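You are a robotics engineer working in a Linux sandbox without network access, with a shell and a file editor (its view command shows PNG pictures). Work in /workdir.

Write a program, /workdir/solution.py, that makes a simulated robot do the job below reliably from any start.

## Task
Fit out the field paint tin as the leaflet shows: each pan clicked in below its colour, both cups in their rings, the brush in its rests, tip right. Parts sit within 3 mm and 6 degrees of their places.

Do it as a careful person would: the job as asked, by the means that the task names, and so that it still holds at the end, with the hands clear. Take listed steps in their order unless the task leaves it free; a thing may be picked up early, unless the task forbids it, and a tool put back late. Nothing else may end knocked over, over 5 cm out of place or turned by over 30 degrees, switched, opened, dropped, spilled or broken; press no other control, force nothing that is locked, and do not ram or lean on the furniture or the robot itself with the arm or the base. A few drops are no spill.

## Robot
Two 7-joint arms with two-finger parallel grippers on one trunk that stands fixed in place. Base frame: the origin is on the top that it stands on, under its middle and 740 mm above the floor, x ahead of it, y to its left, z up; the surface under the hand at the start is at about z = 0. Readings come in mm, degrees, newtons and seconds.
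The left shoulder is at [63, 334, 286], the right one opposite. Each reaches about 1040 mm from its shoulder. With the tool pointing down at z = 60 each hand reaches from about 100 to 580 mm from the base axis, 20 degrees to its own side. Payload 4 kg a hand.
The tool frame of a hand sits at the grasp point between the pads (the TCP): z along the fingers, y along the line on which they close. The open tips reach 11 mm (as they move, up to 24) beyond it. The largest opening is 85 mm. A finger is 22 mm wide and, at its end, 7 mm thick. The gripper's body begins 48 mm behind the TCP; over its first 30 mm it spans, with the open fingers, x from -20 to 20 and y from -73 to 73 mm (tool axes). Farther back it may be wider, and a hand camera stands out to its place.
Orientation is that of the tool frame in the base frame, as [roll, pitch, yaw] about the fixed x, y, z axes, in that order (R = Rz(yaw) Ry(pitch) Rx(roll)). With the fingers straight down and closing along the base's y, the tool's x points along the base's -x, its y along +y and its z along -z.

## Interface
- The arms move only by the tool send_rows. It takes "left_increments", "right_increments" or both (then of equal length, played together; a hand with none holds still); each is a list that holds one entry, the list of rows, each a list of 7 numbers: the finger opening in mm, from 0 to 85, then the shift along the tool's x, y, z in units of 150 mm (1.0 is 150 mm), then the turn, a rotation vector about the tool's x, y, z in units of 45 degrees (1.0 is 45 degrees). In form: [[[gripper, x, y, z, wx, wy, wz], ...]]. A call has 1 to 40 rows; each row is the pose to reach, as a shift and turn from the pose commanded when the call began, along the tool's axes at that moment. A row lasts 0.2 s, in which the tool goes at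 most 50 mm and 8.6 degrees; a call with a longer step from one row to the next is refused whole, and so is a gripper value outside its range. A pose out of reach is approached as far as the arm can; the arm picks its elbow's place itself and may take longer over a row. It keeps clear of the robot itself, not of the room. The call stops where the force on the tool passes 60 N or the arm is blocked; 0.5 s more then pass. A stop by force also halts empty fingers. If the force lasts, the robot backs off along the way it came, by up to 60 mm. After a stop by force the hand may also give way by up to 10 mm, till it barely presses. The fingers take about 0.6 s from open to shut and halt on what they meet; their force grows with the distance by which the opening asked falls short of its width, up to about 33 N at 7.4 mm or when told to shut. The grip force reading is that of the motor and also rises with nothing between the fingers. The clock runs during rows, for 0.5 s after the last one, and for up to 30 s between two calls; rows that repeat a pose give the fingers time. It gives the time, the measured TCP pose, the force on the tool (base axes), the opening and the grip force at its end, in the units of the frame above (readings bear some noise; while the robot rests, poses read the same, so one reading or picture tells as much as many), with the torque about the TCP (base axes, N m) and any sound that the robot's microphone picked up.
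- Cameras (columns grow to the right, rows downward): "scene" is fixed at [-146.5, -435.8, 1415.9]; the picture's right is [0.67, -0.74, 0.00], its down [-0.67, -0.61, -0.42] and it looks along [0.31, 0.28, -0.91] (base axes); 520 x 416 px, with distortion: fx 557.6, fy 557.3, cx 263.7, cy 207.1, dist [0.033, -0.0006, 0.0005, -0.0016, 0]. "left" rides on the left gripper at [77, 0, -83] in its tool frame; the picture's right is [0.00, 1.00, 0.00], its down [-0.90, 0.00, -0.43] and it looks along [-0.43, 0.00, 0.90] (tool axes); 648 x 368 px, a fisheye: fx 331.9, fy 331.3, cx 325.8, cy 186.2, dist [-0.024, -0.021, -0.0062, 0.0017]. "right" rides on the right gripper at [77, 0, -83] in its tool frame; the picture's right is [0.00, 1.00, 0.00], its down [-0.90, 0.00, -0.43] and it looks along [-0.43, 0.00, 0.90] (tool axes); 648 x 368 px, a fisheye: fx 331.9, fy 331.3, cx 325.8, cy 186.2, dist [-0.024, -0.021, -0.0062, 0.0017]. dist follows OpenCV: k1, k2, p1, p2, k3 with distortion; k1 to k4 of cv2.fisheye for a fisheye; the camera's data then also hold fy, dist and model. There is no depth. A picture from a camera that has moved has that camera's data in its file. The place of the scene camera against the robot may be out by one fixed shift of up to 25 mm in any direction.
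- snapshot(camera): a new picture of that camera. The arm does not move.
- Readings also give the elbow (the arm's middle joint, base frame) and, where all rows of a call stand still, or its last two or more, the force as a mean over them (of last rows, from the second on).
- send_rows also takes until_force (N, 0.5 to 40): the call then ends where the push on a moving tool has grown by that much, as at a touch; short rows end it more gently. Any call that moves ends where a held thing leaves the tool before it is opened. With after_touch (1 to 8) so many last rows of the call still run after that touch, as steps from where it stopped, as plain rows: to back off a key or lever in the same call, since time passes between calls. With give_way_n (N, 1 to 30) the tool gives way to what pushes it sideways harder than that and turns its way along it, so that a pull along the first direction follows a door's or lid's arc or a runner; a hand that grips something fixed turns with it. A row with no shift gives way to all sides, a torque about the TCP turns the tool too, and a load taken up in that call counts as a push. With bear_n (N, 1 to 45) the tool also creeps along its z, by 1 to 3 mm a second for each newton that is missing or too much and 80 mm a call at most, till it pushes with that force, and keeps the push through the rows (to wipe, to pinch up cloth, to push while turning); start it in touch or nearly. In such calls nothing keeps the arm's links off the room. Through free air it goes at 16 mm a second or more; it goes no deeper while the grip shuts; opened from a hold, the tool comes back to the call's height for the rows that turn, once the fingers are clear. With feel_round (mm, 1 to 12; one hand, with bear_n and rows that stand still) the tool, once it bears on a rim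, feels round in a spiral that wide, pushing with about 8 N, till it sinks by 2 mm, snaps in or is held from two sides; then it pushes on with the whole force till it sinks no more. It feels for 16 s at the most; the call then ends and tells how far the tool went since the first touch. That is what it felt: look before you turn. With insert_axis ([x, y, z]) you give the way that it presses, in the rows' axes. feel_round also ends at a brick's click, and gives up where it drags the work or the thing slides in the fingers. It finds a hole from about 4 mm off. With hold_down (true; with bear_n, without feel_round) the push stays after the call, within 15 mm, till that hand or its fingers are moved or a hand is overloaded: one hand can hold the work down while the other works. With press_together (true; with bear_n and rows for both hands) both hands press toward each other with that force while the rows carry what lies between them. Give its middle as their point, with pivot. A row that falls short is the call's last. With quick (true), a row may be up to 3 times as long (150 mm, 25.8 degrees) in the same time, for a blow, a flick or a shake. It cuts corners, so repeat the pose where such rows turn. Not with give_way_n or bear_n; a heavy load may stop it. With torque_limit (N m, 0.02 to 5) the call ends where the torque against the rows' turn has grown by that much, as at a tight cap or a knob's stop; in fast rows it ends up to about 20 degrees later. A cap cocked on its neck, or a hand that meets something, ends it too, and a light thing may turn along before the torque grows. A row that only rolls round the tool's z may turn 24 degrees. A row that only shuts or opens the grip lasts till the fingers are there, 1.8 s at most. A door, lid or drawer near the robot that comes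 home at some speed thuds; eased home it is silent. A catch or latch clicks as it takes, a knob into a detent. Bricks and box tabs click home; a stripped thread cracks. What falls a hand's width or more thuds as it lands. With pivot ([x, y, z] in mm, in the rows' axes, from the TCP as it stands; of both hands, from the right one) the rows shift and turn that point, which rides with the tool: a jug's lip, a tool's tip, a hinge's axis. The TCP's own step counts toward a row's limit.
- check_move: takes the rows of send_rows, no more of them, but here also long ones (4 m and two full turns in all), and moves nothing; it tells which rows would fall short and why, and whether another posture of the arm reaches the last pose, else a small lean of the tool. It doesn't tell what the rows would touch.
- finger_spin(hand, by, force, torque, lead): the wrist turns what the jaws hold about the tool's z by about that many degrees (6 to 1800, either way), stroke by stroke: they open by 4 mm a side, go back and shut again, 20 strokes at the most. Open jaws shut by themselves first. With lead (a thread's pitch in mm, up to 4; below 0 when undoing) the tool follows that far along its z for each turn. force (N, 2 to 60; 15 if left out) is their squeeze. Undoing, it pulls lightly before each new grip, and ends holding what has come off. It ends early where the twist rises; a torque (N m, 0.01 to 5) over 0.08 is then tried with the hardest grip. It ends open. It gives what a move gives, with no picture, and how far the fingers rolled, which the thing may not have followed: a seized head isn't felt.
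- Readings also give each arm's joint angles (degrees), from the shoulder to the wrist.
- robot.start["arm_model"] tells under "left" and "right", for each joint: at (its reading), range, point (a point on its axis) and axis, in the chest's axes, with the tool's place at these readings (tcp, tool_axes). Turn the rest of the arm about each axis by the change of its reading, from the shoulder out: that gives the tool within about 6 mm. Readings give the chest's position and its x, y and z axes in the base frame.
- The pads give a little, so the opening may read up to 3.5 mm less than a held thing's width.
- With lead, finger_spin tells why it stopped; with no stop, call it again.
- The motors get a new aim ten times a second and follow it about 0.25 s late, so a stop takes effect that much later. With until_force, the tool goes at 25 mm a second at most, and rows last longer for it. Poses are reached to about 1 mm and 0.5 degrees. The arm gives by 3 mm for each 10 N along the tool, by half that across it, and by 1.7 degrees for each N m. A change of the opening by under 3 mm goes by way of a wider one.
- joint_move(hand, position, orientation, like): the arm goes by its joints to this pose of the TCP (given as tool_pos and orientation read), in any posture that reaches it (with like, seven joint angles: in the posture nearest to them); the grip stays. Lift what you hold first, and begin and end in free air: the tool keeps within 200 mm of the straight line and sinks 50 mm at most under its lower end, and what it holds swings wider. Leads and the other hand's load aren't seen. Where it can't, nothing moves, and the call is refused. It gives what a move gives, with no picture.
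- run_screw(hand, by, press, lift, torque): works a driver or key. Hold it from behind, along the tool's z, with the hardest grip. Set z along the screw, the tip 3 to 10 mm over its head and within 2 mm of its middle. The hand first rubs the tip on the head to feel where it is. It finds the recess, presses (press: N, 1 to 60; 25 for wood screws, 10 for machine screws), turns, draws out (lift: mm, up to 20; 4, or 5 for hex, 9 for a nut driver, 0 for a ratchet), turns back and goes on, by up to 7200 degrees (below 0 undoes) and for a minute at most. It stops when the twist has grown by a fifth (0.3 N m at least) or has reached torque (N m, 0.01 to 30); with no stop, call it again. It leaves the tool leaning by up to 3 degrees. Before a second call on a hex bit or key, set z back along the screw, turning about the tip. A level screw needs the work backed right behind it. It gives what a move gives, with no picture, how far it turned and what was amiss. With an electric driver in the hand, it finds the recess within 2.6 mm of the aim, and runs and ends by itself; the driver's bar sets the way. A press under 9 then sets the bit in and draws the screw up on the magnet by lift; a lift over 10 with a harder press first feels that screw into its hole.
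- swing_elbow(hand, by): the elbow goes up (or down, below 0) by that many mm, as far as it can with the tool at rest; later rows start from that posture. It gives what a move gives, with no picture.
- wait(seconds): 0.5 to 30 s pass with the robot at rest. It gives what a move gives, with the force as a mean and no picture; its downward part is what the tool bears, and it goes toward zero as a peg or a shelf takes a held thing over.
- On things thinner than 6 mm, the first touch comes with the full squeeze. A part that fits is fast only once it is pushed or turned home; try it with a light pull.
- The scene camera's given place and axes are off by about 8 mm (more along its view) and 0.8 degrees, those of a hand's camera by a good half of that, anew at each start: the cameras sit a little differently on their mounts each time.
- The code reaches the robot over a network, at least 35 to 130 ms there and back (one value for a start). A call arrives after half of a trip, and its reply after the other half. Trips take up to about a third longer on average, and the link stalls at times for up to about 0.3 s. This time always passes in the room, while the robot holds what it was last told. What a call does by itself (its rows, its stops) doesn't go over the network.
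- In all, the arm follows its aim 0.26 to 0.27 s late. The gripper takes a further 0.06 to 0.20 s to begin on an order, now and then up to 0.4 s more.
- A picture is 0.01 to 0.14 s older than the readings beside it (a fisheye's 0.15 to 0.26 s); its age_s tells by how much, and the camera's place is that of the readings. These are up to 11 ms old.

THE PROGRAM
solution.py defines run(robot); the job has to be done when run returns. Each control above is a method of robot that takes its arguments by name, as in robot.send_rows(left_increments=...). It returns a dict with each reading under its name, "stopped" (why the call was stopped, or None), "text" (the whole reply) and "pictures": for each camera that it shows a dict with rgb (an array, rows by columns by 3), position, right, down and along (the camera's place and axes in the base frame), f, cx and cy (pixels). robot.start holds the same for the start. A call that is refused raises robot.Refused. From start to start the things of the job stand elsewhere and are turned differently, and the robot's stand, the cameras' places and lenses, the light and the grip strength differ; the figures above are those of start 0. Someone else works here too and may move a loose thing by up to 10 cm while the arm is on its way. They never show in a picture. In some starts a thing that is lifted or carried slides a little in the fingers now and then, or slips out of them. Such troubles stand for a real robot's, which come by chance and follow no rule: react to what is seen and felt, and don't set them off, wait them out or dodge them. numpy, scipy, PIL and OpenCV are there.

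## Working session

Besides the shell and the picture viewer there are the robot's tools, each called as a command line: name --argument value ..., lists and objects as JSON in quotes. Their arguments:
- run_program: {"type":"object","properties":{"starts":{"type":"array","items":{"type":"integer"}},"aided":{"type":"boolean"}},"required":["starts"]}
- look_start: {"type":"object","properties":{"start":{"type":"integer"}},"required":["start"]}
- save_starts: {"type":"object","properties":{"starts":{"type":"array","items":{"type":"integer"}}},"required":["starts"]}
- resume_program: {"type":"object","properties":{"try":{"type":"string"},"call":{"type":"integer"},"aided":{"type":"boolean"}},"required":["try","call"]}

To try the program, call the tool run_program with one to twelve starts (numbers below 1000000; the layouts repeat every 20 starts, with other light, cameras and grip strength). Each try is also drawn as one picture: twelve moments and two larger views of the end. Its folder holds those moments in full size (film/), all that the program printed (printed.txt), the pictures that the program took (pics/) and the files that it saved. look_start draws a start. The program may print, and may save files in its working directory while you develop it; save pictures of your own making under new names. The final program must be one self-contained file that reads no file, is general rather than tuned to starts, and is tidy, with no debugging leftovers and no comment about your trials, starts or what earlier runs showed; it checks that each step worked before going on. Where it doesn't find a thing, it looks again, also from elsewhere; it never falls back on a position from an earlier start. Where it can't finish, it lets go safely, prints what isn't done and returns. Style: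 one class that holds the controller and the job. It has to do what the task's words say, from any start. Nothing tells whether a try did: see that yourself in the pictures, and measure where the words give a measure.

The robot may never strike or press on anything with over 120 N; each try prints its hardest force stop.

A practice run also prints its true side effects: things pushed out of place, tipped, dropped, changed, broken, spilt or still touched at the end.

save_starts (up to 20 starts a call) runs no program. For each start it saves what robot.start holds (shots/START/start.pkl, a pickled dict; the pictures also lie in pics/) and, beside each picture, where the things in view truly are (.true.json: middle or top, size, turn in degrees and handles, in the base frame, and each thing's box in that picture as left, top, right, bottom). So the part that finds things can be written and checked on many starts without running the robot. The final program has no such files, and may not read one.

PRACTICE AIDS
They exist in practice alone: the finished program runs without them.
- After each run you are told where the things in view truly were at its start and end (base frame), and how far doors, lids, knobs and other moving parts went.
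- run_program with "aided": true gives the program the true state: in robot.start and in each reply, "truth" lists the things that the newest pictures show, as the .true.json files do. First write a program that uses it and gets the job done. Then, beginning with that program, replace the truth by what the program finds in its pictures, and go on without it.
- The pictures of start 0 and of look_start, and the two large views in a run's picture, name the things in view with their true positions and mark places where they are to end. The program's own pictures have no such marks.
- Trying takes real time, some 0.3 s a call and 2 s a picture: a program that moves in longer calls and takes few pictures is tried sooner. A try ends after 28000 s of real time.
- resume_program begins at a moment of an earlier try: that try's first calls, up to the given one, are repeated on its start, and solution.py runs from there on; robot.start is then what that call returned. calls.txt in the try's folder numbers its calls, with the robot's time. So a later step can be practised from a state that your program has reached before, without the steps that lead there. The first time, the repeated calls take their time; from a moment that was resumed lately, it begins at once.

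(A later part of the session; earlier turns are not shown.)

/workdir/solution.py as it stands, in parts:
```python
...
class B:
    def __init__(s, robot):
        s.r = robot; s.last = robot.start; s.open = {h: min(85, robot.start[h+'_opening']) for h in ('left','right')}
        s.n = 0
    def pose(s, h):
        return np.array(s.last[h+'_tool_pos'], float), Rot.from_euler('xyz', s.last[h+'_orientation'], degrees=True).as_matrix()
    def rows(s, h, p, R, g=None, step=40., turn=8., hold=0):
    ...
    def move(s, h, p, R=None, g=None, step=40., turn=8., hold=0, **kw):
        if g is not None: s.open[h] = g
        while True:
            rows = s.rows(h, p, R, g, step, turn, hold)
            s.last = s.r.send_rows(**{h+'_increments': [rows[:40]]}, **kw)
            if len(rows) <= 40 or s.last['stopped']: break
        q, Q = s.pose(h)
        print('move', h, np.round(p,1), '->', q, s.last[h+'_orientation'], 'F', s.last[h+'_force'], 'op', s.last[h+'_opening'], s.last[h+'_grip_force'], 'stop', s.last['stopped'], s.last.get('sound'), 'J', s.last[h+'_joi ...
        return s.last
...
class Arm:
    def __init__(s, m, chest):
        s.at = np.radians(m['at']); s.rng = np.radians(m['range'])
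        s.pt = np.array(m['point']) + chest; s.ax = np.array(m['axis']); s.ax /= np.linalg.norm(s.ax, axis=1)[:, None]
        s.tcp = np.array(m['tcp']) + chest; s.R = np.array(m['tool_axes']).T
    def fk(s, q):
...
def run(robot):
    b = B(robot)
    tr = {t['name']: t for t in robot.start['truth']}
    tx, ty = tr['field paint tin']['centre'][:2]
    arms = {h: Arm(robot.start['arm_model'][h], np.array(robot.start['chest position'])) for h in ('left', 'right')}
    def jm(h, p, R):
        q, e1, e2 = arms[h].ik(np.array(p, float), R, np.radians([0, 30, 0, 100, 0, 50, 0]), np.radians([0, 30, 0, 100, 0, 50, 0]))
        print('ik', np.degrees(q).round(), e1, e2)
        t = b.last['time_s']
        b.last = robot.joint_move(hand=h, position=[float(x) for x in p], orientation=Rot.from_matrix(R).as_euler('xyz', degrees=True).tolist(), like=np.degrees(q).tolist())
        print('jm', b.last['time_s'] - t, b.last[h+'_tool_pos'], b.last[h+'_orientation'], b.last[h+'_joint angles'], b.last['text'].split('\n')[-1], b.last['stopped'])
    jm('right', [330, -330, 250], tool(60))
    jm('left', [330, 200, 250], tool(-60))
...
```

View /workdir/view/a.png

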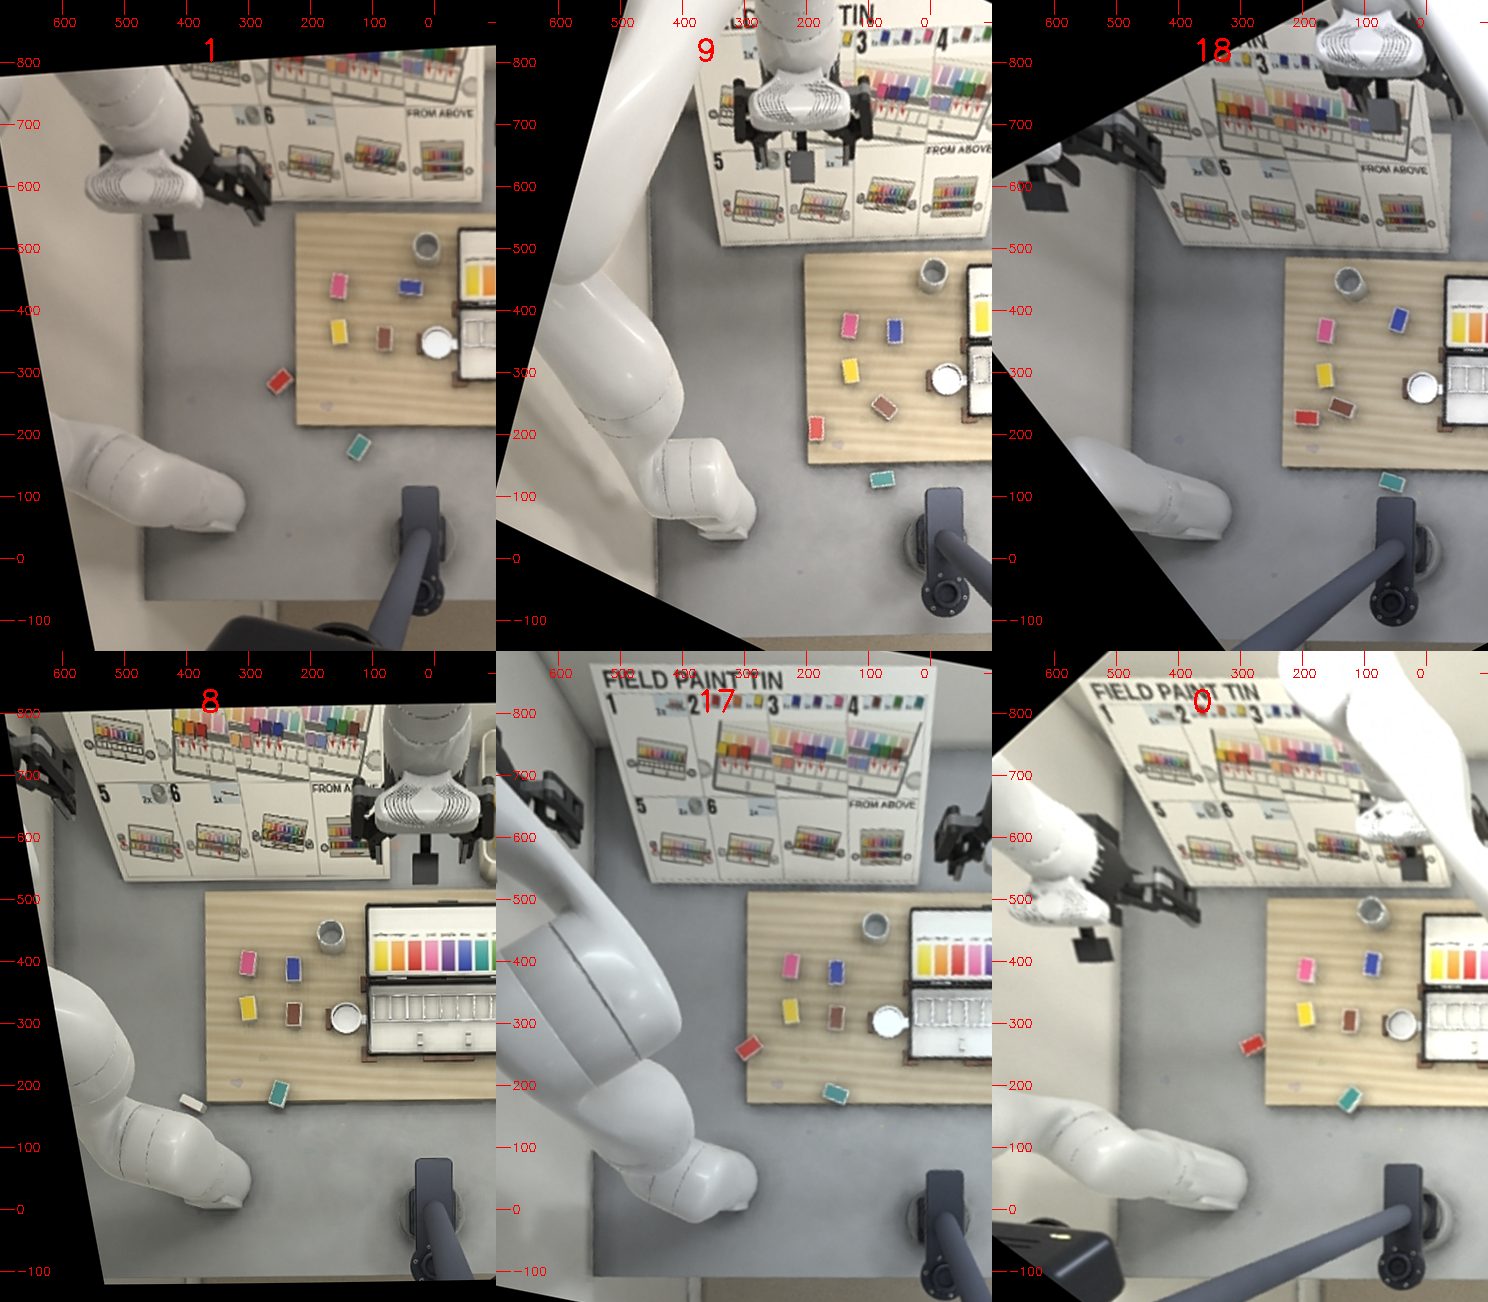

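```bash
mkdir -p /workdir/src; cd /workdir/src; cat > 00_head.py <<'EOF'
"""Fit out the field paint tin: nine pans below their colours, two cups, then the brush.

Lengths are in mm and angles in degrees. Poses are 4 x 4 matrices in the base frame. The tin's
frame lies on the table under the tin's middle, x toward the lid and y to the left.
"""
from types import SimpleNamespace as Record

import cv2
import numpy as np
from scipy.optimize import least_squares, linear_sum_assignment
from scipy.spatial.transform import Rotation

HANDS = ("left", "right")
X, Y, Z = np.eye(3)

# The tin and its surroundings, in the tin's frame.
BOARD_TOP, TIN_FLOOR, RAIL_TOP = 18.0, 20.0, 26.0
BOARD = (-125.0, 205.0, -380.0, 380.0)
PITCH, BAY_X = 26.0, 16.0
CHART, SWATCH = np.array([96.0, 0.0, 28.7]), (46.5, 20.4)
RING_Y = 158.3
BRUSH_PLACE = np.array([-34.0, -11.5, 30.0])
FIXTURES = [  # boxes as x, y and z ranges
    (-900, 900, -1500, 1500, -100, 0),  # table
    (*BOARD, 0, BOARD_TOP),
    (-58, 58, -126, 126, 0, TIN_FLOOR), (-5, 38, -119, 119, 0, RAIL_TOP),
    (-58, -54, -126, 126, 0, 34), (54, 64, -126, 126, 0, 34),  # the tin's and the lid's walls
    (-58, 178, 122, 126, 0, 34), (-58, 178, -126, -122, 0, 34), (173, 180, -126, 126, 0, 34),
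    (60, 178, -126, 126, 0, CHART[2]),
    (-43, -25, 41, 49, 0, 32), (-43, -25, -34, -26, 0, 32),  # the brush's rests
    (-24, 24, 126, 187, 0, 30), (-24, 24, -187, -126, 0, 30),  # rings
    (-66, -58, -40, 40, 0, 26), (-66, -40, 110, 135, 0, 26), (-66, -40, -135, -110, 0, 26),
    (30, 60, 126, 135, 0, 26), (30, 60, -135, -126, 0, 26),  # cleats
    (-22, -10, -242, -208, 0, 27), (58, 70, -242, -208, 0, 27),  # the brush's stand
    *[(218 + 0.48 * z, 450, 60, 570, 0, z + 28) for z in range(0, 270, 28)],  # leaflet
    (220, 450, -720, 0, 0, 125),  # trays
    (445, 900, -1500, 1500, 0, 2000), (-900, 900, 618, 900, 0, 2000),  # room walls
]
TRUNK = [((0, 0, 0), (0, 0, 20), 52), ((-90, 0, 98), (48, 0, 98), 34),  # capsules, base frame
         ((0, 0, 100), (-140, 0, 760), 24), ((-140, 0, 760), (-140, 0, 900), 130)]

# The parts. A pan's and a cup's z is up, a pan's y its length; the brush's x points to its tip.
HALF = {"pan": np.array([11.0, 18.0, 7.0]), "cup": np.array([20.0, 20.0, 17.0]),
        "brush": np.array([76.5, 6.0, 6.0])}

# The hand camera in the tool's frame.
LENS, SIGHT = np.array([77.0, 0.0, -83.0]), np.array([-0.43, 0.0, 0.903])


def turn(axis, angle):
    return Rotation.from_rotvec(np.multiply(axis, angle), degrees=True).as_matrix()


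def pose(position=(0, 0, 0), axes=np.eye(3)):
    result = np.eye(4)
    result[:3, :3], result[:3, 3] = axes, position
    return result


def apply(frame, points):
    return np.asarray(points, float) @ frame[:3, :3].T + frame[:3, 3]


def shifted(frame, shift):
    return pose(shift) @ frame


def unit(vectors):
    return vectors / (np.linalg.norm(vectors, axis=-1, keepdims=True) + 1e-12)


def heading(vector):
    return np.degrees(np.arctan2(vector[1], vector[0]))


def angle_between(a, b):
    return np.degrees(Rotation.from_matrix(a[:3, :3].T @ b[:3, :3]).magnitude())


def distance(a, b):
    return np.linalg.norm(a[:3, 3] - b[:3, 3])


def pointing_down(yaw, lean=0.0):
    """Tool axes with the camera on the side `yaw`; a positive lean raises the camera."""
    return turn(Z, yaw) @ turn(Y, -lean) @ np.diag([1.0, -1.0, -1.0])


def tip_reach(opening):
    """How far the fingertips stand beyond the TCP; the fingers swing on 57.5 mm links."""
    return np.sqrt(57.5 ** 2 - (opening / 2 - 5.5) ** 2) - 33.2


class PaintTinJob:
    """The controller of both arms and the job that they do."""

    def __init__(self, robot):
        self.robot = robot
        self.state = robot.start
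        self.arms = {hand: self.arm_model(hand) for hand in HANDS}
        self.aim = {hand: self.measured(hand) for hand in HANDS}
        self.opening = {hand: min(85.0, self.state[hand + "_opening"]) for hand in HANDS}
        self.held = dict.fromkeys(HANDS)
        self.mount = {hand: np.zeros(6) for hand in HANDS}
        self.tin = None
        self.parts = []

EOF
cat > 10_arm.py <<'EOF'
    # ------------------------------------------------------------------ arm geometry

    def arm_model(self, hand):
        """The arm's joint axes, and what the closed-form posture needs of its upright stance."""
        given = self.robot.start["arm_model"][hand]
        chest = pose(self.state["chest position"], np.array(self.state["chest axes"]).T)
        arm = Record(at=np.array(given["at"]), limits=np.array(given["range"]),
                     points=apply(chest, given["point"]),
                     axes=unit(np.array(given["axis"]) @ chest[:3, :3].T),
                     tool=chest @ pose(given["tcp"], np.array(given["tool_axes"]).T))
        tools, points, axes = self.forward(arm, np.zeros((1, 7)))
        arm.upright = tools[0, :3, :3]
        arm.signs = np.sign(axes[0] @ (Y + Z))
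        arm.shoulder = np.append(points[0, 0, :2], points[0, 1, 2])
        arm.upper, arm.fore = np.diff(points[0, [1, 3, 5], 2])
        arm.hand = tools[0, 2, 3] - points[0, 5, 2]
        return arm

    @staticmethod
    def forward(arm, postures):
        """Tool poses, joint points and joint axes for rows of joint angles."""
        frames = np.tile(np.eye(4), (len(postures), 1, 1))
        points, axes = [], []
        for k, (point, axis) in enumerate(zip(arm.points, arm.axes)):
            points.append(frames[:, :3, :3] @ point + frames[:, :3, 3])
            axes.append(frames[:, :3, :3] @ axis)
            step = np.tile(np.eye(4), (len(postures), 1, 1))
            step[:, :3, :3] = turn(axis, (postures[:, k] - arm.at[k])[:, None])
            step[:, :3, 3] = point - step[:, :3, :3] @ point
            frames = frames @ step
        return frames @ arm.tool, np.stack(points, 1), np.stack(axes, 1)

    def solve_posture(self, hand, target, swivel):
        """Joint angles for a tool pose with the third joint at `swivel`, or None."""
        arm = self.arms[hand]
        wrist = target[:3, 3] - arm.hand * target[:3, 2] - arm.shoulder
        for _ in range(2):
            cos_elbow = (wrist @ wrist - arm.upper ** 2 - arm.fore ** 2) / (2 * arm.upper * arm.fore)
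            if abs(cos_elbow) >= 1:
                return None
            elbow = np.degrees(np.arccos(cos_elbow))
            bend = turn(Z, swivel) @ turn(Y, elbow)
            reach = arm.upper * Z + arm.fore * bend[:, 2]
            outward = reach[0] ** 2 + reach[2] ** 2 - wrist[2] ** 2
            if outward <= 0:
                return None
            outward = np.sqrt(outward)
            lift = heading((wrist[2], outward)) - heading((reach[2], reach[0]))
            pan = heading(wrist) - heading((outward, reach[1]))
            rest = (turn(Z, pan) @ turn(Y, lift) @ bend).T @ target[:3, :3] @ arm.upright.T
            roll, pitch = heading(rest[:, 2]), np.degrees(np.arccos(np.clip(rest[2, 2], -1, 1)))
            spin = heading((-rest[2, 0], rest[2, 1]))
            angles = np.array([pan, lift, swivel, elbow, roll, pitch, spin]) * arm.signs
            angles = (angles + 180) % 360 - 180
            wrist = wrist + target[:3, 3] - self.forward(arm, angles[None])[0][0, :3, 3]
        return angles

    def limit_room(self, hand, angles):
        """Degrees left to the nearest joint limit; the elbow may come closer than the rest."""
        low, high = self.arms[hand].limits.T
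        return np.min(np.minimum(angles - low, high - angles) * [1, 1, 1, 4, 1, 1.5, 1])

    def posture(self, hand, target, swivels=(0, 25, -25, 50, -50)):
        """An elbow-up posture for a tool pose, off the limits and off the room, or None."""
        for swivel in swivels:
            angles = self.solve_posture(hand, target, swivel)
            if angles is not None and self.limit_room(hand, angles) > 12 \
                    and self.arm_clearance(hand, angles[None]) > 10:
                return angles
        return None

    # ------------------------------------------------------------------ clearances

    @staticmethod
    def finger_points(opening):
        half, tip = opening / 2, tip_reach(opening)
        rows = [(x, y, z) for x in (-11, -5.5, 0, 5.5, 11) for y in (0, 7.5) for z in (0, 6, 13, 21, 30)]
        rows += [(x, y, z) for x in (-8, 8) for y, z in ((11, 20), (16, 28))]
        rows += [(x, y, z) for x, y, z in ((-20, 12, 42), (20, 12, 42), (-14, 31, 44), (14, 31, 44))]
        return np.array([(x, side * (half + y), tip - z, 0) for x, y, z in rows for side in (-1, 1)])

    @staticmethod
    def hand_spheres(opening):
        """The gripper's body, the camera and the wrist as (x, y, z, radius) in the tool's frame."""
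        span = max(42.0, opening / 2 + 11)
        return np.array([(0, y * span, z, 21) for y in (-1, -0.5, 0, 0.5, 1) for z in (-62, -80)]
                        + [(0, 0, z, 40) for z in (-105, -135)]
                        + [(0, 0, z, 42) for z in (-175, -215, -260)]
                        + [(80, 0, -88, 23), (62, 0, -120, 20)]
                        + [(55, y, -165, 28) for y in (-26, 0, 26)], float)

    def boxes(self, skip=None):
        """Fixtures and loose parts as (to box frames, half sizes)."""
        ranges = np.array(FIXTURES, float).reshape(-1, 3, 2)
        frames = [self.tin @ pose(middle) for middle in ranges.mean(2)]
        halves = list(np.diff(ranges)[..., 0] / 2)
        for part in self.parts:
            if part is not skip and part.pose is not None:
                frames.append(part.pose)
                halves.append(HALF[part.kind])
        return np.linalg.inv(frames), np.array(halves)

    @staticmethod
    def box_clearance(spheres, boxes):
        inverses, halves = boxes
        local = spheres[:, :3] @ inverses[:, :3, :3].transpose(0, 2, 1) + inverses[:, None, :3, 3]
        excess = np.abs(local) - halves[:, None]
        gap = np.linalg.norm(np.maximum(excess, 0), axis=2) + np.minimum(excess.max(2), 0)
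        return (gap - spheres[:, 3]).min()

    @staticmethod
    def capsule_clearance(spheres, capsules):
        least = np.inf
        for start, end, radius in capsules:
            along, offset = np.subtract(end, start), spheres[:, :3] - start
            share = np.clip(offset @ along / (along @ along), 0, 1)
            gap = np.linalg.norm(offset - share[:, None] * along, axis=1) - spheres[:, 3]
            least = min(least, gap.min() - radius)
        return least

    def robot_capsules(self, hand):
        """The trunk, both arms' bases and the other arm."""
        capsules = list(TRUNK)
        for arm in self.arms.values():
            capsules += [(arm.shoulder * (X + Y), arm.shoulder, 49),
                         (arm.shoulder - 30 * Z, arm.shoulder, 80)]
        other = self.other(hand)
        tools, points, _ = self.forward(self.arms[other], self.angles(other)[None])
        chain = [*points[0, [1, 3, 5]], tools[0, :3, 3]]
        return capsules + [(a, b, radius) for a, b, radius in zip(chain, chain[1:], (60, 60, 95))]

    @staticmethod
    def placed(spheres, tools):
        tools = np.reshape(tools, (-1, 4, 4))
        centres = spheres[:, :3] @ tools[:, :3, :3].transpose(0, 2, 1) + tools[:, None, :3, 3]
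        return np.column_stack([centres.reshape(-1, 3), np.tile(spheres[:, 3], len(tools))])

    def hand_clearance(self, hand, tools, opening, boxes):
        """The least gap between the hand at these poses and anything else; its body needs more."""
        fingers = self.placed(self.finger_points(opening), tools)
        body = self.placed(self.hand_spheres(opening), tools)
        gap = min(self.box_clearance(fingers, boxes), self.box_clearance(body, boxes) - 3)
        return min(gap, self.capsule_clearance(np.vstack([fingers, body]), self.robot_capsules(hand)) - 6)

    def arm_clearance(self, hand, postures):
        """The least gap between the arm's links and the room or the rest of the robot."""
        tools, points, _ = self.forward(self.arms[hand], postures)
        shoulder, elbow, wrist = points[:, 1], points[:, 3], points[:, 5]
        links = [((shoulder + elbow) / 2, 50), (elbow, 72), ((elbow + wrist) / 2, 48), (wrist, 62)]
        spheres = np.vstack([np.column_stack([at, np.full(len(at), radius)]) for at, radius in links])
        capsules = self.robot_capsules(hand)
        gap = self.capsule_clearance(spheres, TRUNK + capsules[-3:])
        for tool, start, end in zip(tools, shoulder, elbow):
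            body = self.placed(self.hand_spheres(self.opening[hand]), tool)
            gap = min(gap, self.capsule_clearance(body, [(start, end, 45)]))
        return gap if self.tin is None else min(gap, self.box_clearance(spheres, self.boxes()))

    # ------------------------------------------------------------------ moving

    @staticmethod
    def other(hand):
        return HANDS[1 - HANDS.index(hand)]

    def measured(self, hand):
        axes = Rotation.from_euler("xyz", self.state[hand + "_orientation"], degrees=True)
        return pose(self.state[hand + "_tool_pos"], axes.as_matrix())

    def angles(self, hand):
        return np.array(self.state[hand + "_joint angles"])

    def rows_to(self, hand, target, opening, step):
        change = np.linalg.inv(self.aim[hand]) @ target
        shift, spin = change[:3, 3], Rotation.from_matrix(change[:3, :3]).as_rotvec(degrees=True)
        count = int(np.clip(np.ceil(max(np.linalg.norm(shift) / step, np.linalg.norm(spin) / 6)), 1, 36))
        return [[float(opening), *(shift * k / count / 150).tolist(), *(spin * k / count / 45).tolist()]
                for k in range(1, count + 1)]

    def slide(self, hand, target, step=20.0, rest=0, **options):
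        """Move the tool in a straight line; True if nothing stopped it."""
        rows = self.rows_to(hand, target, self.opening[hand], step)
        start = self.aim[hand]
        self.state = self.robot.send_rows(**{hand + "_increments": [rows + rows[-1:] * rest]}, **options)
        stopped, now = self.state["stopped"], self.measured(hand)
        if stopped and "row's line" in stopped and angle_between(start, target) < 0.5:
            way = unit(target[:3, 3] - start[:3, 3])
            self.aim[hand] = shifted(start, way * (way @ (now - start)[:3, 3]))
        elif stopped or "fell short" in self.state["text"] or "fall short" in self.state["text"]:
            self.aim[hand] = now
        else:
            self.aim[hand] = target
            return True
        return False

    def set_fingers(self, hand, opening):
        self.opening[hand] = opening
        self.slide(hand, self.aim[hand], rest=1)
        return self.state[hand + "_opening"]

    def reachable(self, hand, target):
        rows = self.rows_to(hand, target, self.opening[hand], 15)
        return "short" not in self.robot.check_move(**{hand + "_increments": [rows]})["text"]

    def way_is_clear(self, hand, start, end):
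        """Whether the joints can run evenly from one posture to the other."""
        count = int(np.clip(np.abs(end - start).max() / 3, 6, 40))
        postures = np.linspace(start, end, count + 1)
        tools = self.forward(self.arms[hand], postures)[0]
        path = tools[:, :3, 3]
        if np.linalg.norm(path - np.linspace(path[0], path[-1], count + 1), axis=1).max() > 150 \
                or path[:, 2].min() < path[[0, -1], 2].min() - 35:
            return False
        if self.arm_clearance(hand, postures[1:]) < min(8, self.arm_clearance(hand, postures[:1]) - 2):
            return False
        if self.tin is None:
            return True
        load = self.held[hand]
        boxes, opening = self.boxes(load and load.part), self.state[hand + "_opening"]

        def gap(poses):
            least = self.hand_clearance(hand, poses, opening, boxes)
            if load:
                least = min(least, self.box_clearance(self.placed(self.outline(load), poses), boxes))
            return least

        return gap(tools[1:-1]) > min(10, gap(tools[[0, -1]]) - 2)

    @staticmethod
    def outline(load):
        """Points round a held part, in the tool's frame."""
        half = HALF[load.part.kind]
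        grid = np.meshgrid(*[np.linspace(-h, h, 2 + int(h / 8)) for h in half])
        points = apply(load.grip, np.stack(grid, -1).reshape(-1, 3))
        return np.column_stack([points, np.zeros(len(points))])

    def route(self, hand, target, goal):
        """Legs (pose, posture) to the target, over higher ground where the direct way is barred."""
        here, start = self.aim[hand], self.angles(hand)
        if self.way_is_clear(hand, start, goal):
            return [(target, goal)]
        between = self.forward(self.arms[hand], np.array([(start + goal) / 2]))[0][0]
        home = self.home(hand)
        for rise in (30, 70, 130):
            up, over = shifted(here, rise * Z), shifted(target, rise * Z)
            middle = shifted(between, rise * Z)
            for stops in ([middle], [over], [up], [up, over], [up, middle, over],
                          [home], [up, home], [home, over], [up, home, over]):
                legs = [(stop, self.posture(hand, stop)) for stop in stops] + [(target, goal)]
                chain = [start] + [angles for _, angles in legs]
                if all(angles is not None for angles in chain) \
                        and all(self.way_is_clear(hand, a, b) for a, b in zip(chain, chain[1:])):
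                    return legs
        return None

    def travel(self, hand, target):
        """Take the tool through free air to a pose, in the elbow-up posture; True if it got there."""
        goal = self.posture(hand, target)
        legs = goal is not None and self.route(hand, target, goal)
        if not legs:
            return False
        for stop, angles in legs:
            orientation = Rotation.from_matrix(stop[:3, :3]).as_euler("xyz", degrees=True)
            try:
                self.state = self.robot.joint_move(hand=hand, position=stop[:3, 3].tolist(),
                                                   orientation=orientation.tolist(), like=angles.tolist())
            except self.robot.Refused as refusal:
                print("DBG refused", hand, stop[:3, 3].round(), refusal)
                return False
            now = self.measured(hand)
            if np.abs(self.angles(hand) - angles).max() > 15: print("DBG posture", angles.round(), self.angles(hand))
            if self.state["stopped"] or distance(now, stop) > 4:
                print("DBG travel stopped", self.state["stopped"], distance(now, stop))
                self.aim[hand] = now
                return False
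            self.aim[hand] = stop
        return True

    def home(self, hand):
        """Where a hand waits: ahead of its own shoulder, clear of the tin and of the other arm."""
        side = np.sign(self.arms[hand].shoulder[1])
        return pose((370, side * (285 if side > 0 else 430), 230), pointing_down(-side * 45))

EOF
cat > exp1.py <<'EOF'

def run(robot):
    import pickle, time
    j = PaintTinJob(robot)
    tr = {t['name']: t for t in robot.start['truth']}
    j.tin = pose(tr['field paint tin']['centre'][:2] + [0])
    def log(*a):
        s = j.state; h = a[0]
        print(*a, 't', s['time_s'], s[h+'_tool_pos'], 'F', s[h+'_force'], 'T', s[h+'_wrist_torque'], 'op', s[h+'_opening'], s['stopped'] and s['stopped'][:70], [l for l in s['text'].split('\n') if not l.startswith(('left', 'right', 'chest', 'time', 'stopped'))])
    def snap(h, name):
        r = robot.snapshot(camera=h); d = dict(r['pictures'][h]); d['truth'] = r['truth']; d['tool'] = j.measured(h); d['opening'] = j.state[h+'_opening']
        pickle.dump(d, open(f'v_{name}.pkl', 'wb')); return r['truth']
    for h in ('right', 'left'):
        print(h, j.travel(h, j.home(h)), j.angles(h))
    names = 'yellow orange red pink purple blue teal green brown'.split()
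    offs = {'yellow': (0, 0), 'pink': (0, 0), 'purple': (0, 1), 'blue': (1, 0), 'green': (0, 2), 'brown': (2, 0), 'teal': (1.2, 1.2)}
    for i, n in enumerate(names):
        if n not in offs: continue
        t = tr[n + ' paint pan']; c = np.array(t['centre']); h = 'left' if c[1] > j.tin[1, 3] else 'right'
        sg = 1 if h == 'left' else -1
        yaw = min((t['yaw'], t['yaw'] + 180, t['yaw'] - 180), key=lambda a: abs(a + sg * 60))
        G = pose(c + (7 - 6 + 23) * Z, pointing_down(yaw))
        j.set_fingers(h, 52)
        if not j.travel(h, shifted(G, 45 * Z)): print('no way', n); continue
        snap(h, n + '_pre')
        j.slide(h, G); j.set_fingers(h, 0); log(h, n, 'grip')
        j.slide(h, shifted(G, 40 * Z))
        P = j.tin @ pose((BAY_X + offs[n][0], (4 - i) * PITCH + offs[n][1], TIN_FLOOR + 8 + 23), pointing_down(-90 * sg))
        j.travel(h, shifted(P, 35 * Z)); j.slide(h, shifted(P, 9 * Z), rest=1); snap(h, n + '_over'); log(h, n, 'over')
        for k in range(14):
            j.slide(h, shifted(P, (7.5 - k * 1.3) * Z), rest=2); log(h, n, round(7.5 - k * 1.3, 1))
            if j.state[h + '_force'][2] > 18: break
        j.slide(h, pose(j.measured(h)[:3, 3], P[:3, :3]))
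        j.set_fingers(h, 44); j.slide(h, shifted(P, 45 * Z))
        print([x for x in snap(h, n + '_after') if x['name'] in (n + ' paint pan', 'field paint tin')])
        j.travel(h, j.home(h))
EOF
cat 00_head.py 10_arm.py exp1.py > ../solution.py; cd ..; python3 - <<'EOF'
import pickle,sys,time,numpy as np
sys.path.insert(0,'.')
import solution as S
class R: pass
for s in range(20):
    r=R(); r.start=pickle.load(open(f'shots/{s}/start.pkl','rb'))
    j=S.PaintTinJob(r)
    import json
    t=[t for t in json.load(open(f'shots/{s}/pics/000_scene.true.json'))['things'] if t['name']=='field paint tin'][0]
    j.tin=S.pose(t['centre'][:2]+[0])
    for h in ('right','left'):
        t0=time.time(); q=j.posture(h,j.home(h)); t1=time.time()
        rt=q is not None and j.route(h,j.home(h),q)
        print(s,h,j.angles(h),None if q is None else q.round(),rt and len(rt),round(t1-t0,3),round(time.time()-t1,2), round(j.arm_clearance(h,j.angles(h)[None])))
a=j.arms['left']; print(a.signs,a.shoulder,a.upper,a.fore,a.hand,a.upright.round(2)); print(j.forward(a,q[None])[0].round(2), j.home('left').round(2))
EOF
```

```text
0 right [  7.3  22.3 -32.5  83.2  12.   78.  139.6] [-18.   8.   0. 114.  -0.  59.  63.] 1 0.001 0.02 181
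0 left [ 37.3  -3.7  10.1  95.7   0.7  87.9 152.7] [  8.   6.   0. 115.  -0.  58.  37.] 1 0.001 0.02 66
1 right [-10.6  18.3 -45.6  90.5  13.3  76.8 143.4] [-18.   8.   0. 114.  -0.  59.  63.] 1 0.001 0.02 214
1 left [ 2.860e+01 -3.100e+00  1.800e+00  9.540e+01  1.000e-01  8.760e+01
  1.531e+02] [  8.   6.   0. 115.  -0.  58.  37.] 1 0.001 0.02 20
2 right [ 45.6  18.7   0.8  74.9  -0.2  86.4 135.2] [-18.   8.   0. 113.  -0.  59.  63.] 1 0.001 0.01 187
2 left [-1.670e+01 -1.700e+00  1.000e-01  9.120e+01  0.000e+00  9.040e+01
 -1.632e+02] [  8.   6.   0. 115.  -0.  58.  37.] 1 0.001 0.02 60
3 right [  8.   23.4 -33.1  83.1  12.8  77.3 138.3] [-18.   8.   0. 114.  -0.  59.  63.] 1 0.001 0.01 232
3 left [  58.3   20.7   79.5   95.6  -20.6   81.  -156.2] [  8.   6.   0. 115.   0.  58.  37.] 1 0.001 0.02 102
4 right [ 43.2  18.   -1.8  67.5   0.6  94.5 135.1] [-18.   8.   0. 113.   0.  59.  63.] 1 0.001 0.01 191
4 left [  25.3    3.9   35.8   98.9   -2.4   78.  -169.1] [  8.   6.   0. 115.  -0.  58.  37.] 1 0.001 0.02 52
5 right [ 45.5  22.2  -1.3  84.7   0.5  73.1 133.2] [-18.   8.   0. 114.  -0.  59.  63.] 1 0.001 0.01 192
5 left [  32.9   11.9   65.6   97.8  -11.1   77.4 -145.3] [  8.   6.   0. 115.  -0.  58.  37.] 1 0.001 0.02 19
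6 right [ 13.4   9.3 -26.9  87.9   4.2  83.8 139.6] [-18.   8.   0. 114.  -0.  59.  63.] 1 0.001 0.01 134
6 left [ 27.2  -0.2  -2.   90.5   0.   89.7 150.8] [  8.   6.   0. 115.   0.  58.  37.] 1 0.001 0.02 30
7 right [ 38.2  16.9  -6.3  83.4   1.9  79.8 135.4] [-18.   8.   0. 113.   0.  59.  63.] 1 0.001 0.01 107
7 left [ 63.6  -8.3  33.1  95.7   4.5  91.2 149.2] [  8.   6.   0. 115.  -0.  58.  37.] 1 0.001 0.02 32
8 right [ 48.8  22.4   1.3  74.1  -0.5  83.5 132.5] [-18.   8.   0. 113.   0.  59.  63.] 1 0.001 0.01 183
8 left [  14.9   13.    43.1   91.3   -9.    79.3 -150.8] [  8.   6.   0. 115.   0.  58.  37.] 1 0.001 0.02 70
9 right [ 34.9  10.9  -4.6  77.    0.9  92.1 140.6] [-18.   8.   0. 114.   0.  59.  63.] 1 0.001 0.01 134
9 left [ -1.4  13.5 -29.   92.    6.7  76.3 151.5] [  8.   6.   0. 115.   0.  58.  37.] 1 0.001 0.02 27
10 right [ 35.8  11.4  -4.   77.2   0.8  91.4 140.3] [-18.   8.   0. 114.   0.  59.  63.] 1 0.001 0.01 171
10 left [-44.7  14.4 -73.8  92.7  13.9  83.4 149.8] [  8.   6.   0. 115.  -0.  58.  37.] 1 0.001 0.02 10
11 right [ -3.4  19.6 -41.2  85.3  13.   79.9 141.7] [-18.   8.   0. 113.   0.  59.  63.] 1 0.001 0.02 195
11 left [-12.7  13.3 -40.2  94.3   8.8  75.6 151. ] [  8.   6.   0. 115.  -0.  58.  37.] 1 0.001 0.02 9
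12 right [ 39.6  15.   -3.6  73.    1.1  91.9 137. ] [-18.   8.   0. 114.  -0.  59.  63.] 1 0.001 0.01 188
12 left [ 37.   -4.4  28.3  94.    2.1  89.9 171.2] [  8.   6.   0. 115.   0.  58.  37.] 1 0.001 0.02 63
13 right [ 42.4  16.5  -1.2  72.3   0.3  91.2 136.4] [-18.   8.   0. 113.  -0.  59.  63.] 1 0.001 0.01 92
13 left [-128.8  -45.7  -72.2   96.8  -43.5   97.7 -123.7] [  8.   6.   0. 115.  -0.  58.  37.] 1 0.001 0.02 9
14 right [ 32.6   8.3  -4.5  79.6   0.6  92.1 142.9] [-18.   8.   0. 113.  -0.  59.  63.] 1 0.001 0.02 185
14 left [-16.8   8.5 -38.9  91.2   5.4  82.1 157.5] [  8.   6.   0. 115.  -0.  58.  37.] 1 0.001 0.02 13
15 right [ 40.9  16.6  -3.2  77.5   0.9  85.9 135.9] [-18.   8.   0. 113.  -0.  59.  63.] 1 0.001 0.01 194
15 left [  23.2   17.3   50.    81.6  -13.2   87.2 -153.9] [  8.   6.   0. 115.  -0.  58.  37.] 1 0.001 0.02 57
16 right [ 34.8  14.8  -9.   80.6   2.2  84.7 136.3] [-18.   8.   0. 114.   0.  59.  63.] 1 0.001 0.01 203
16 left [  32.4   22.8   65.3   87.8  -20.8   82.7 -146.2] [  8.   6.   0. 115.   0.  58.  37.] 1 0.001 0.02 10
17 right [ 43.6  17.7  -0.9  68.9   0.3  93.3 135.6] [-18.   8.   0. 114.   0.  59.  63.] 1 0.001 0.01 190
17 left [  25.1   12.7   60.7   84.3  -11.    89.4 -144.9] [  8.   6.   0. 115.  -0.  58.  37.] 1 0.001 0.02 4
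18 right [ 21.5  22.6 -18.4  65.    6.9  93.4 141.8] [-18.   8.   0. 113.  -0.  59.  63.] 1 0.001 0.02 178
18 left [-25.9   6.  -43.9  92.7   4.2  82.9 161.7] [  8.   6.   0. 115.   0.  58.  37.] 1 0.001 0.02 12
19 right [ 45.3  22.6  -2.1  84.1   0.9  73.3 132.5] [-18.   8.   0. 113.  -0.  59.  63.] 1 0.001 0.01 193
19 left [   7.7    4.3   31.    88.6   -2.2   87.6 -156.6] [  8.   6.   0. 115.  -0.  58.  37.] 1 0.001 0.02 26
[-1.  1.  1.  1.  1.  1.  1.] [ 59.768 329.924 285.8  ] 420.7528203357612 314.39202022028485 309.49999173388437 [[-1.  0.  0.]
 [-0. -1.  0.]
 [ 0.  0.  1.]]
[[[  0.71  -0.71  -0.   370.  ]
  [ -0.71  -0.71  -0.   285.  ]
  [  0.     0.    -1.   230.  ]
  [  0.     0.     0.     1.  ]]] [[  0.71  -0.71   0.   370.  ]
 [ -0.71  -0.71   0.   285.  ]
 [  0.     0.    -1.   230.  ]
 [  0.     0.     0.     1.  ]]
```

run_program --starts '[3]' --aided true

```text
start 3: the program ran to its end; ended at 253 s after 183 calls; force stops 0; side effects: none; picture: runs/006_start3/film.png
truly, at the start (base frame, mm): water cup middle [477.0, 68.0, 35.0], turned 69.0 degrees; water cup middle [460.0, -400.0, 35.0], turned -90.0 degrees; pocket brush middle [349.0, -355.0, 30.0], turned -90.0 degrees; yellow paint pan middle [320.0, 180.0, 25.0], turned -83.0 degrees; orange paint pan middle [252.0, -502.0, 25.0], turned -123.0 degrees; red paint pan middle [191.0, 184.0, 25.0], turned 39.0 degrees; pink paint pan middle [390.0, 180.0, 25.0], turned -98.0 degrees; purple paint pan middle [380.0, -430.0, 25.0], turned -86.0 degrees; blue paint pan middle [380.0, 110.0, 25.0], turned -90.0 degrees; teal paint pan middle [190.0, 65.0, 25.0], turned -167.0 degrees; green paint pan middle [310.0, -430.0, 25.0], turned -82.0 degrees; brown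 paint pan middle [310.0, 110.0, 25.0], turned -93.0 degrees; field paint tin lid middle [423.0, -130.0, 28.0], turned to -0.0 degrees (shut 180.0, open 0.0); drawing board middle [345.0, -130.0, 15.0], turned -90.0 degrees; field paint tin middle [305.0, -130.0, 26.0], turned -90.0 degrees; paint tin leaflet middle [629.0, 205.0, 133.0], turned -90.0 degrees
truly, at the end (base frame, mm): water cup middle [477.0, 68.0, 35.0], turned 69.0 degrees; water cup middle [460.0, -400.0, 35.0], turned -90.0 degrees; pocket brush middle [349.0, -355.0, 30.0], turned -90.0 degrees; yellow paint pan middle [322.0, -27.0, 29.0], turned -90.0 degrees; orange paint pan middle [252.0, -502.0, 25.0], turned -123.0 degrees; red paint pan middle [191.0, 184.0, 25.0], turned 39.0 degrees; pink paint pan middle [322.0, -105.0, 29.0], turned -90.0 degrees; purple paint pan middle [322.0, -131.0, 29.0], turned -90.0 degrees; blue paint pan middle [322.0, -157.0, 29.0], turned -90.0 degrees; teal paint pan middle [322.0, -183.0, 29.0], turned 90.0 degrees; green paint pan middle [322.0, -209.0, 30.0], turned -91.0 degrees; brown paint pan middle [322.0, -235.0, 29.0], turned -90.0 degrees; paint tin leaflet middle [629.0, 205.0, 133.0], turned -90.0 degrees; yellow painting shirt middle [621.0, -289.0, 38.0]; washing basket middle [627.0, -300.0, 30.0], turned -90.0 degrees; field paint tin lid middle [424.0, -131.0, 28.0], turned to -0.0 degrees (shut 180.0, open 0.0)
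truly, parts that move: field paint tin lid turns from 180 (shut) to 0 (open) degrees: -0 at the start, -0 to -0 on the way, -0 at the end
.9, 56.7] F [0.6, 0.2, 13.5] T [0.12, 0.04, -0.03] op 36.2 None []
right green -0.3 t 209.8 [321.6, -205.9, 56.6] F [-0.4, -0.7, 16.2] T [0.08, 0.1, 0.03] op 36.2 None []
right green -1.6 t 211.0 [321.6, -205.6, 56.5] F [0.5, -1.2, 20.6] T [0.15, 0.05, 0.0] op 36.2 None []
[{'name': 'green paint pan', 'centre': [321.0, -208.0, 30.0], 'size': [22.0, 36.0, 14.0], 'yaw': -91.0, 'tilt': 0, 'foot_top_z': [23.0, 37.0]}, {'name': 'field paint tin', 'centre': [305.0, -130.0, 26.0], 'size': [365.0, 116.0, 16.0], 'yaw': -90.0, 'tilt': 0, 'foot_top_z': [18.0, 34.0]}]
left brown grip t 223.5 [309.6, 109.9, 49.5] F [-0.7, 0.5, -0.5] T [0.01, -0.01, 0.02] op 36.2 None []
left brown over t 229.3 [323.0, -233.4, 60.4] F [0.1, -0.3, -0.1] T [0.0, -0.02, 0.02] op 36.2 None []
left brown 7.5 t 230.6 [322.4, -234.3, 58.0] F [0.0, -0.6, 0.1] T [-0.03, -0.03, 0.0] op 36.2 None []
left brown 6.2 t 231.8 [322.2, -234.5, 57.1] F [-0.4, -0.7, 0.4] T [0.0, 0.0, -0.01] op 36.2 None []
left brown 4.9 t 233.0 [322.7, -234.6, 56.9] F [-2.2, -0.3, 2.3] T [0.01, 0.04, -0.01] op 36.2 None []
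left brown 3.6 t 234.2 [322.1, -234.1, 54.8] F [-1.1, -0.9, -0.8] T [0.01, 0.03, -0.03] op 36.2 None []
left brown 2.3 t 235.4 [322.2, -234.5, 54.4] F [-3.5, 0.9, 2.8] T [0.01, 0.06, -0.01] op 36.2 None []
left brown 1.0 t 236.7 [321.8, -234.7, 53.4] F [-3.1, 0.3, 2.7] T [-0.02, -0.01, 0.0] op 36.2 None ['heard: snap']
left brown -0.3 t 237.9 [321.8, -234.7, 53.4] F [-3.3, 1.2, 4.1] T [0.0, 0.0, 0.01] op 36.2 None []
left brown -1.6 t 239.1 [321.8, -234.7, 53.4] F [-4.2, 2.6, 6.2] T [-0.06, 0.04, 0.01] op 36.2 None []
left brown -2.9 t 240.3 [321.8, -234.7, 53.4] F [-5.7, 3.5, 8.7] T [0.01, 0.11, 0.02] op 36.2 None []
left brown -4.2 t 241.5 [321.8, -234.7, 53.4] F [-3.8, 3.4, 9.5] T [0.03, 0.13, 0.07] op 36.2 None []
left brown -5.5 t 242.7 [321.8, -234.7, 53.4] F [-3.9, 2.7, 11.0] T [0.09, 0.1, 0.0] op 36.2 None []
left brown -6.8 t 243.9 [321.8, -234.8, 53.4] F [-5.5, 6.2, 14.0] T [0.08, 0.11, 0.0] op 36.2 None []
left brown -8.1 t 245.2 [321.8, -234.8, 53.4] F [-6.8, 7.3, 17.7] T [0.11, 0.14, 0.0] op 36.2 None []
left brown -9.4 t 246.4 [321.8, -234.8, 53.4] F [-5.1, 6.6, 19.6] T [0.14, 0.14, 0.03] op 36.2 None []
[{'name': 'brown paint pan', 'centre': [322.0, -235.0, 29.0], 'size': [22.0, 36.0, 14.0], 'yaw': -90.0, 'tilt': 0, 'foot_top_z': [22.0, 36.0]}, {'name': 'field paint tin', 'centre': [306.0, -131.0, 26.0], 'size': [365.0, 116.0, 16.0], 'yaw': -90.0, 'tilt': 0, 'foot_top_z': [18.0, 34.0]}]
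```

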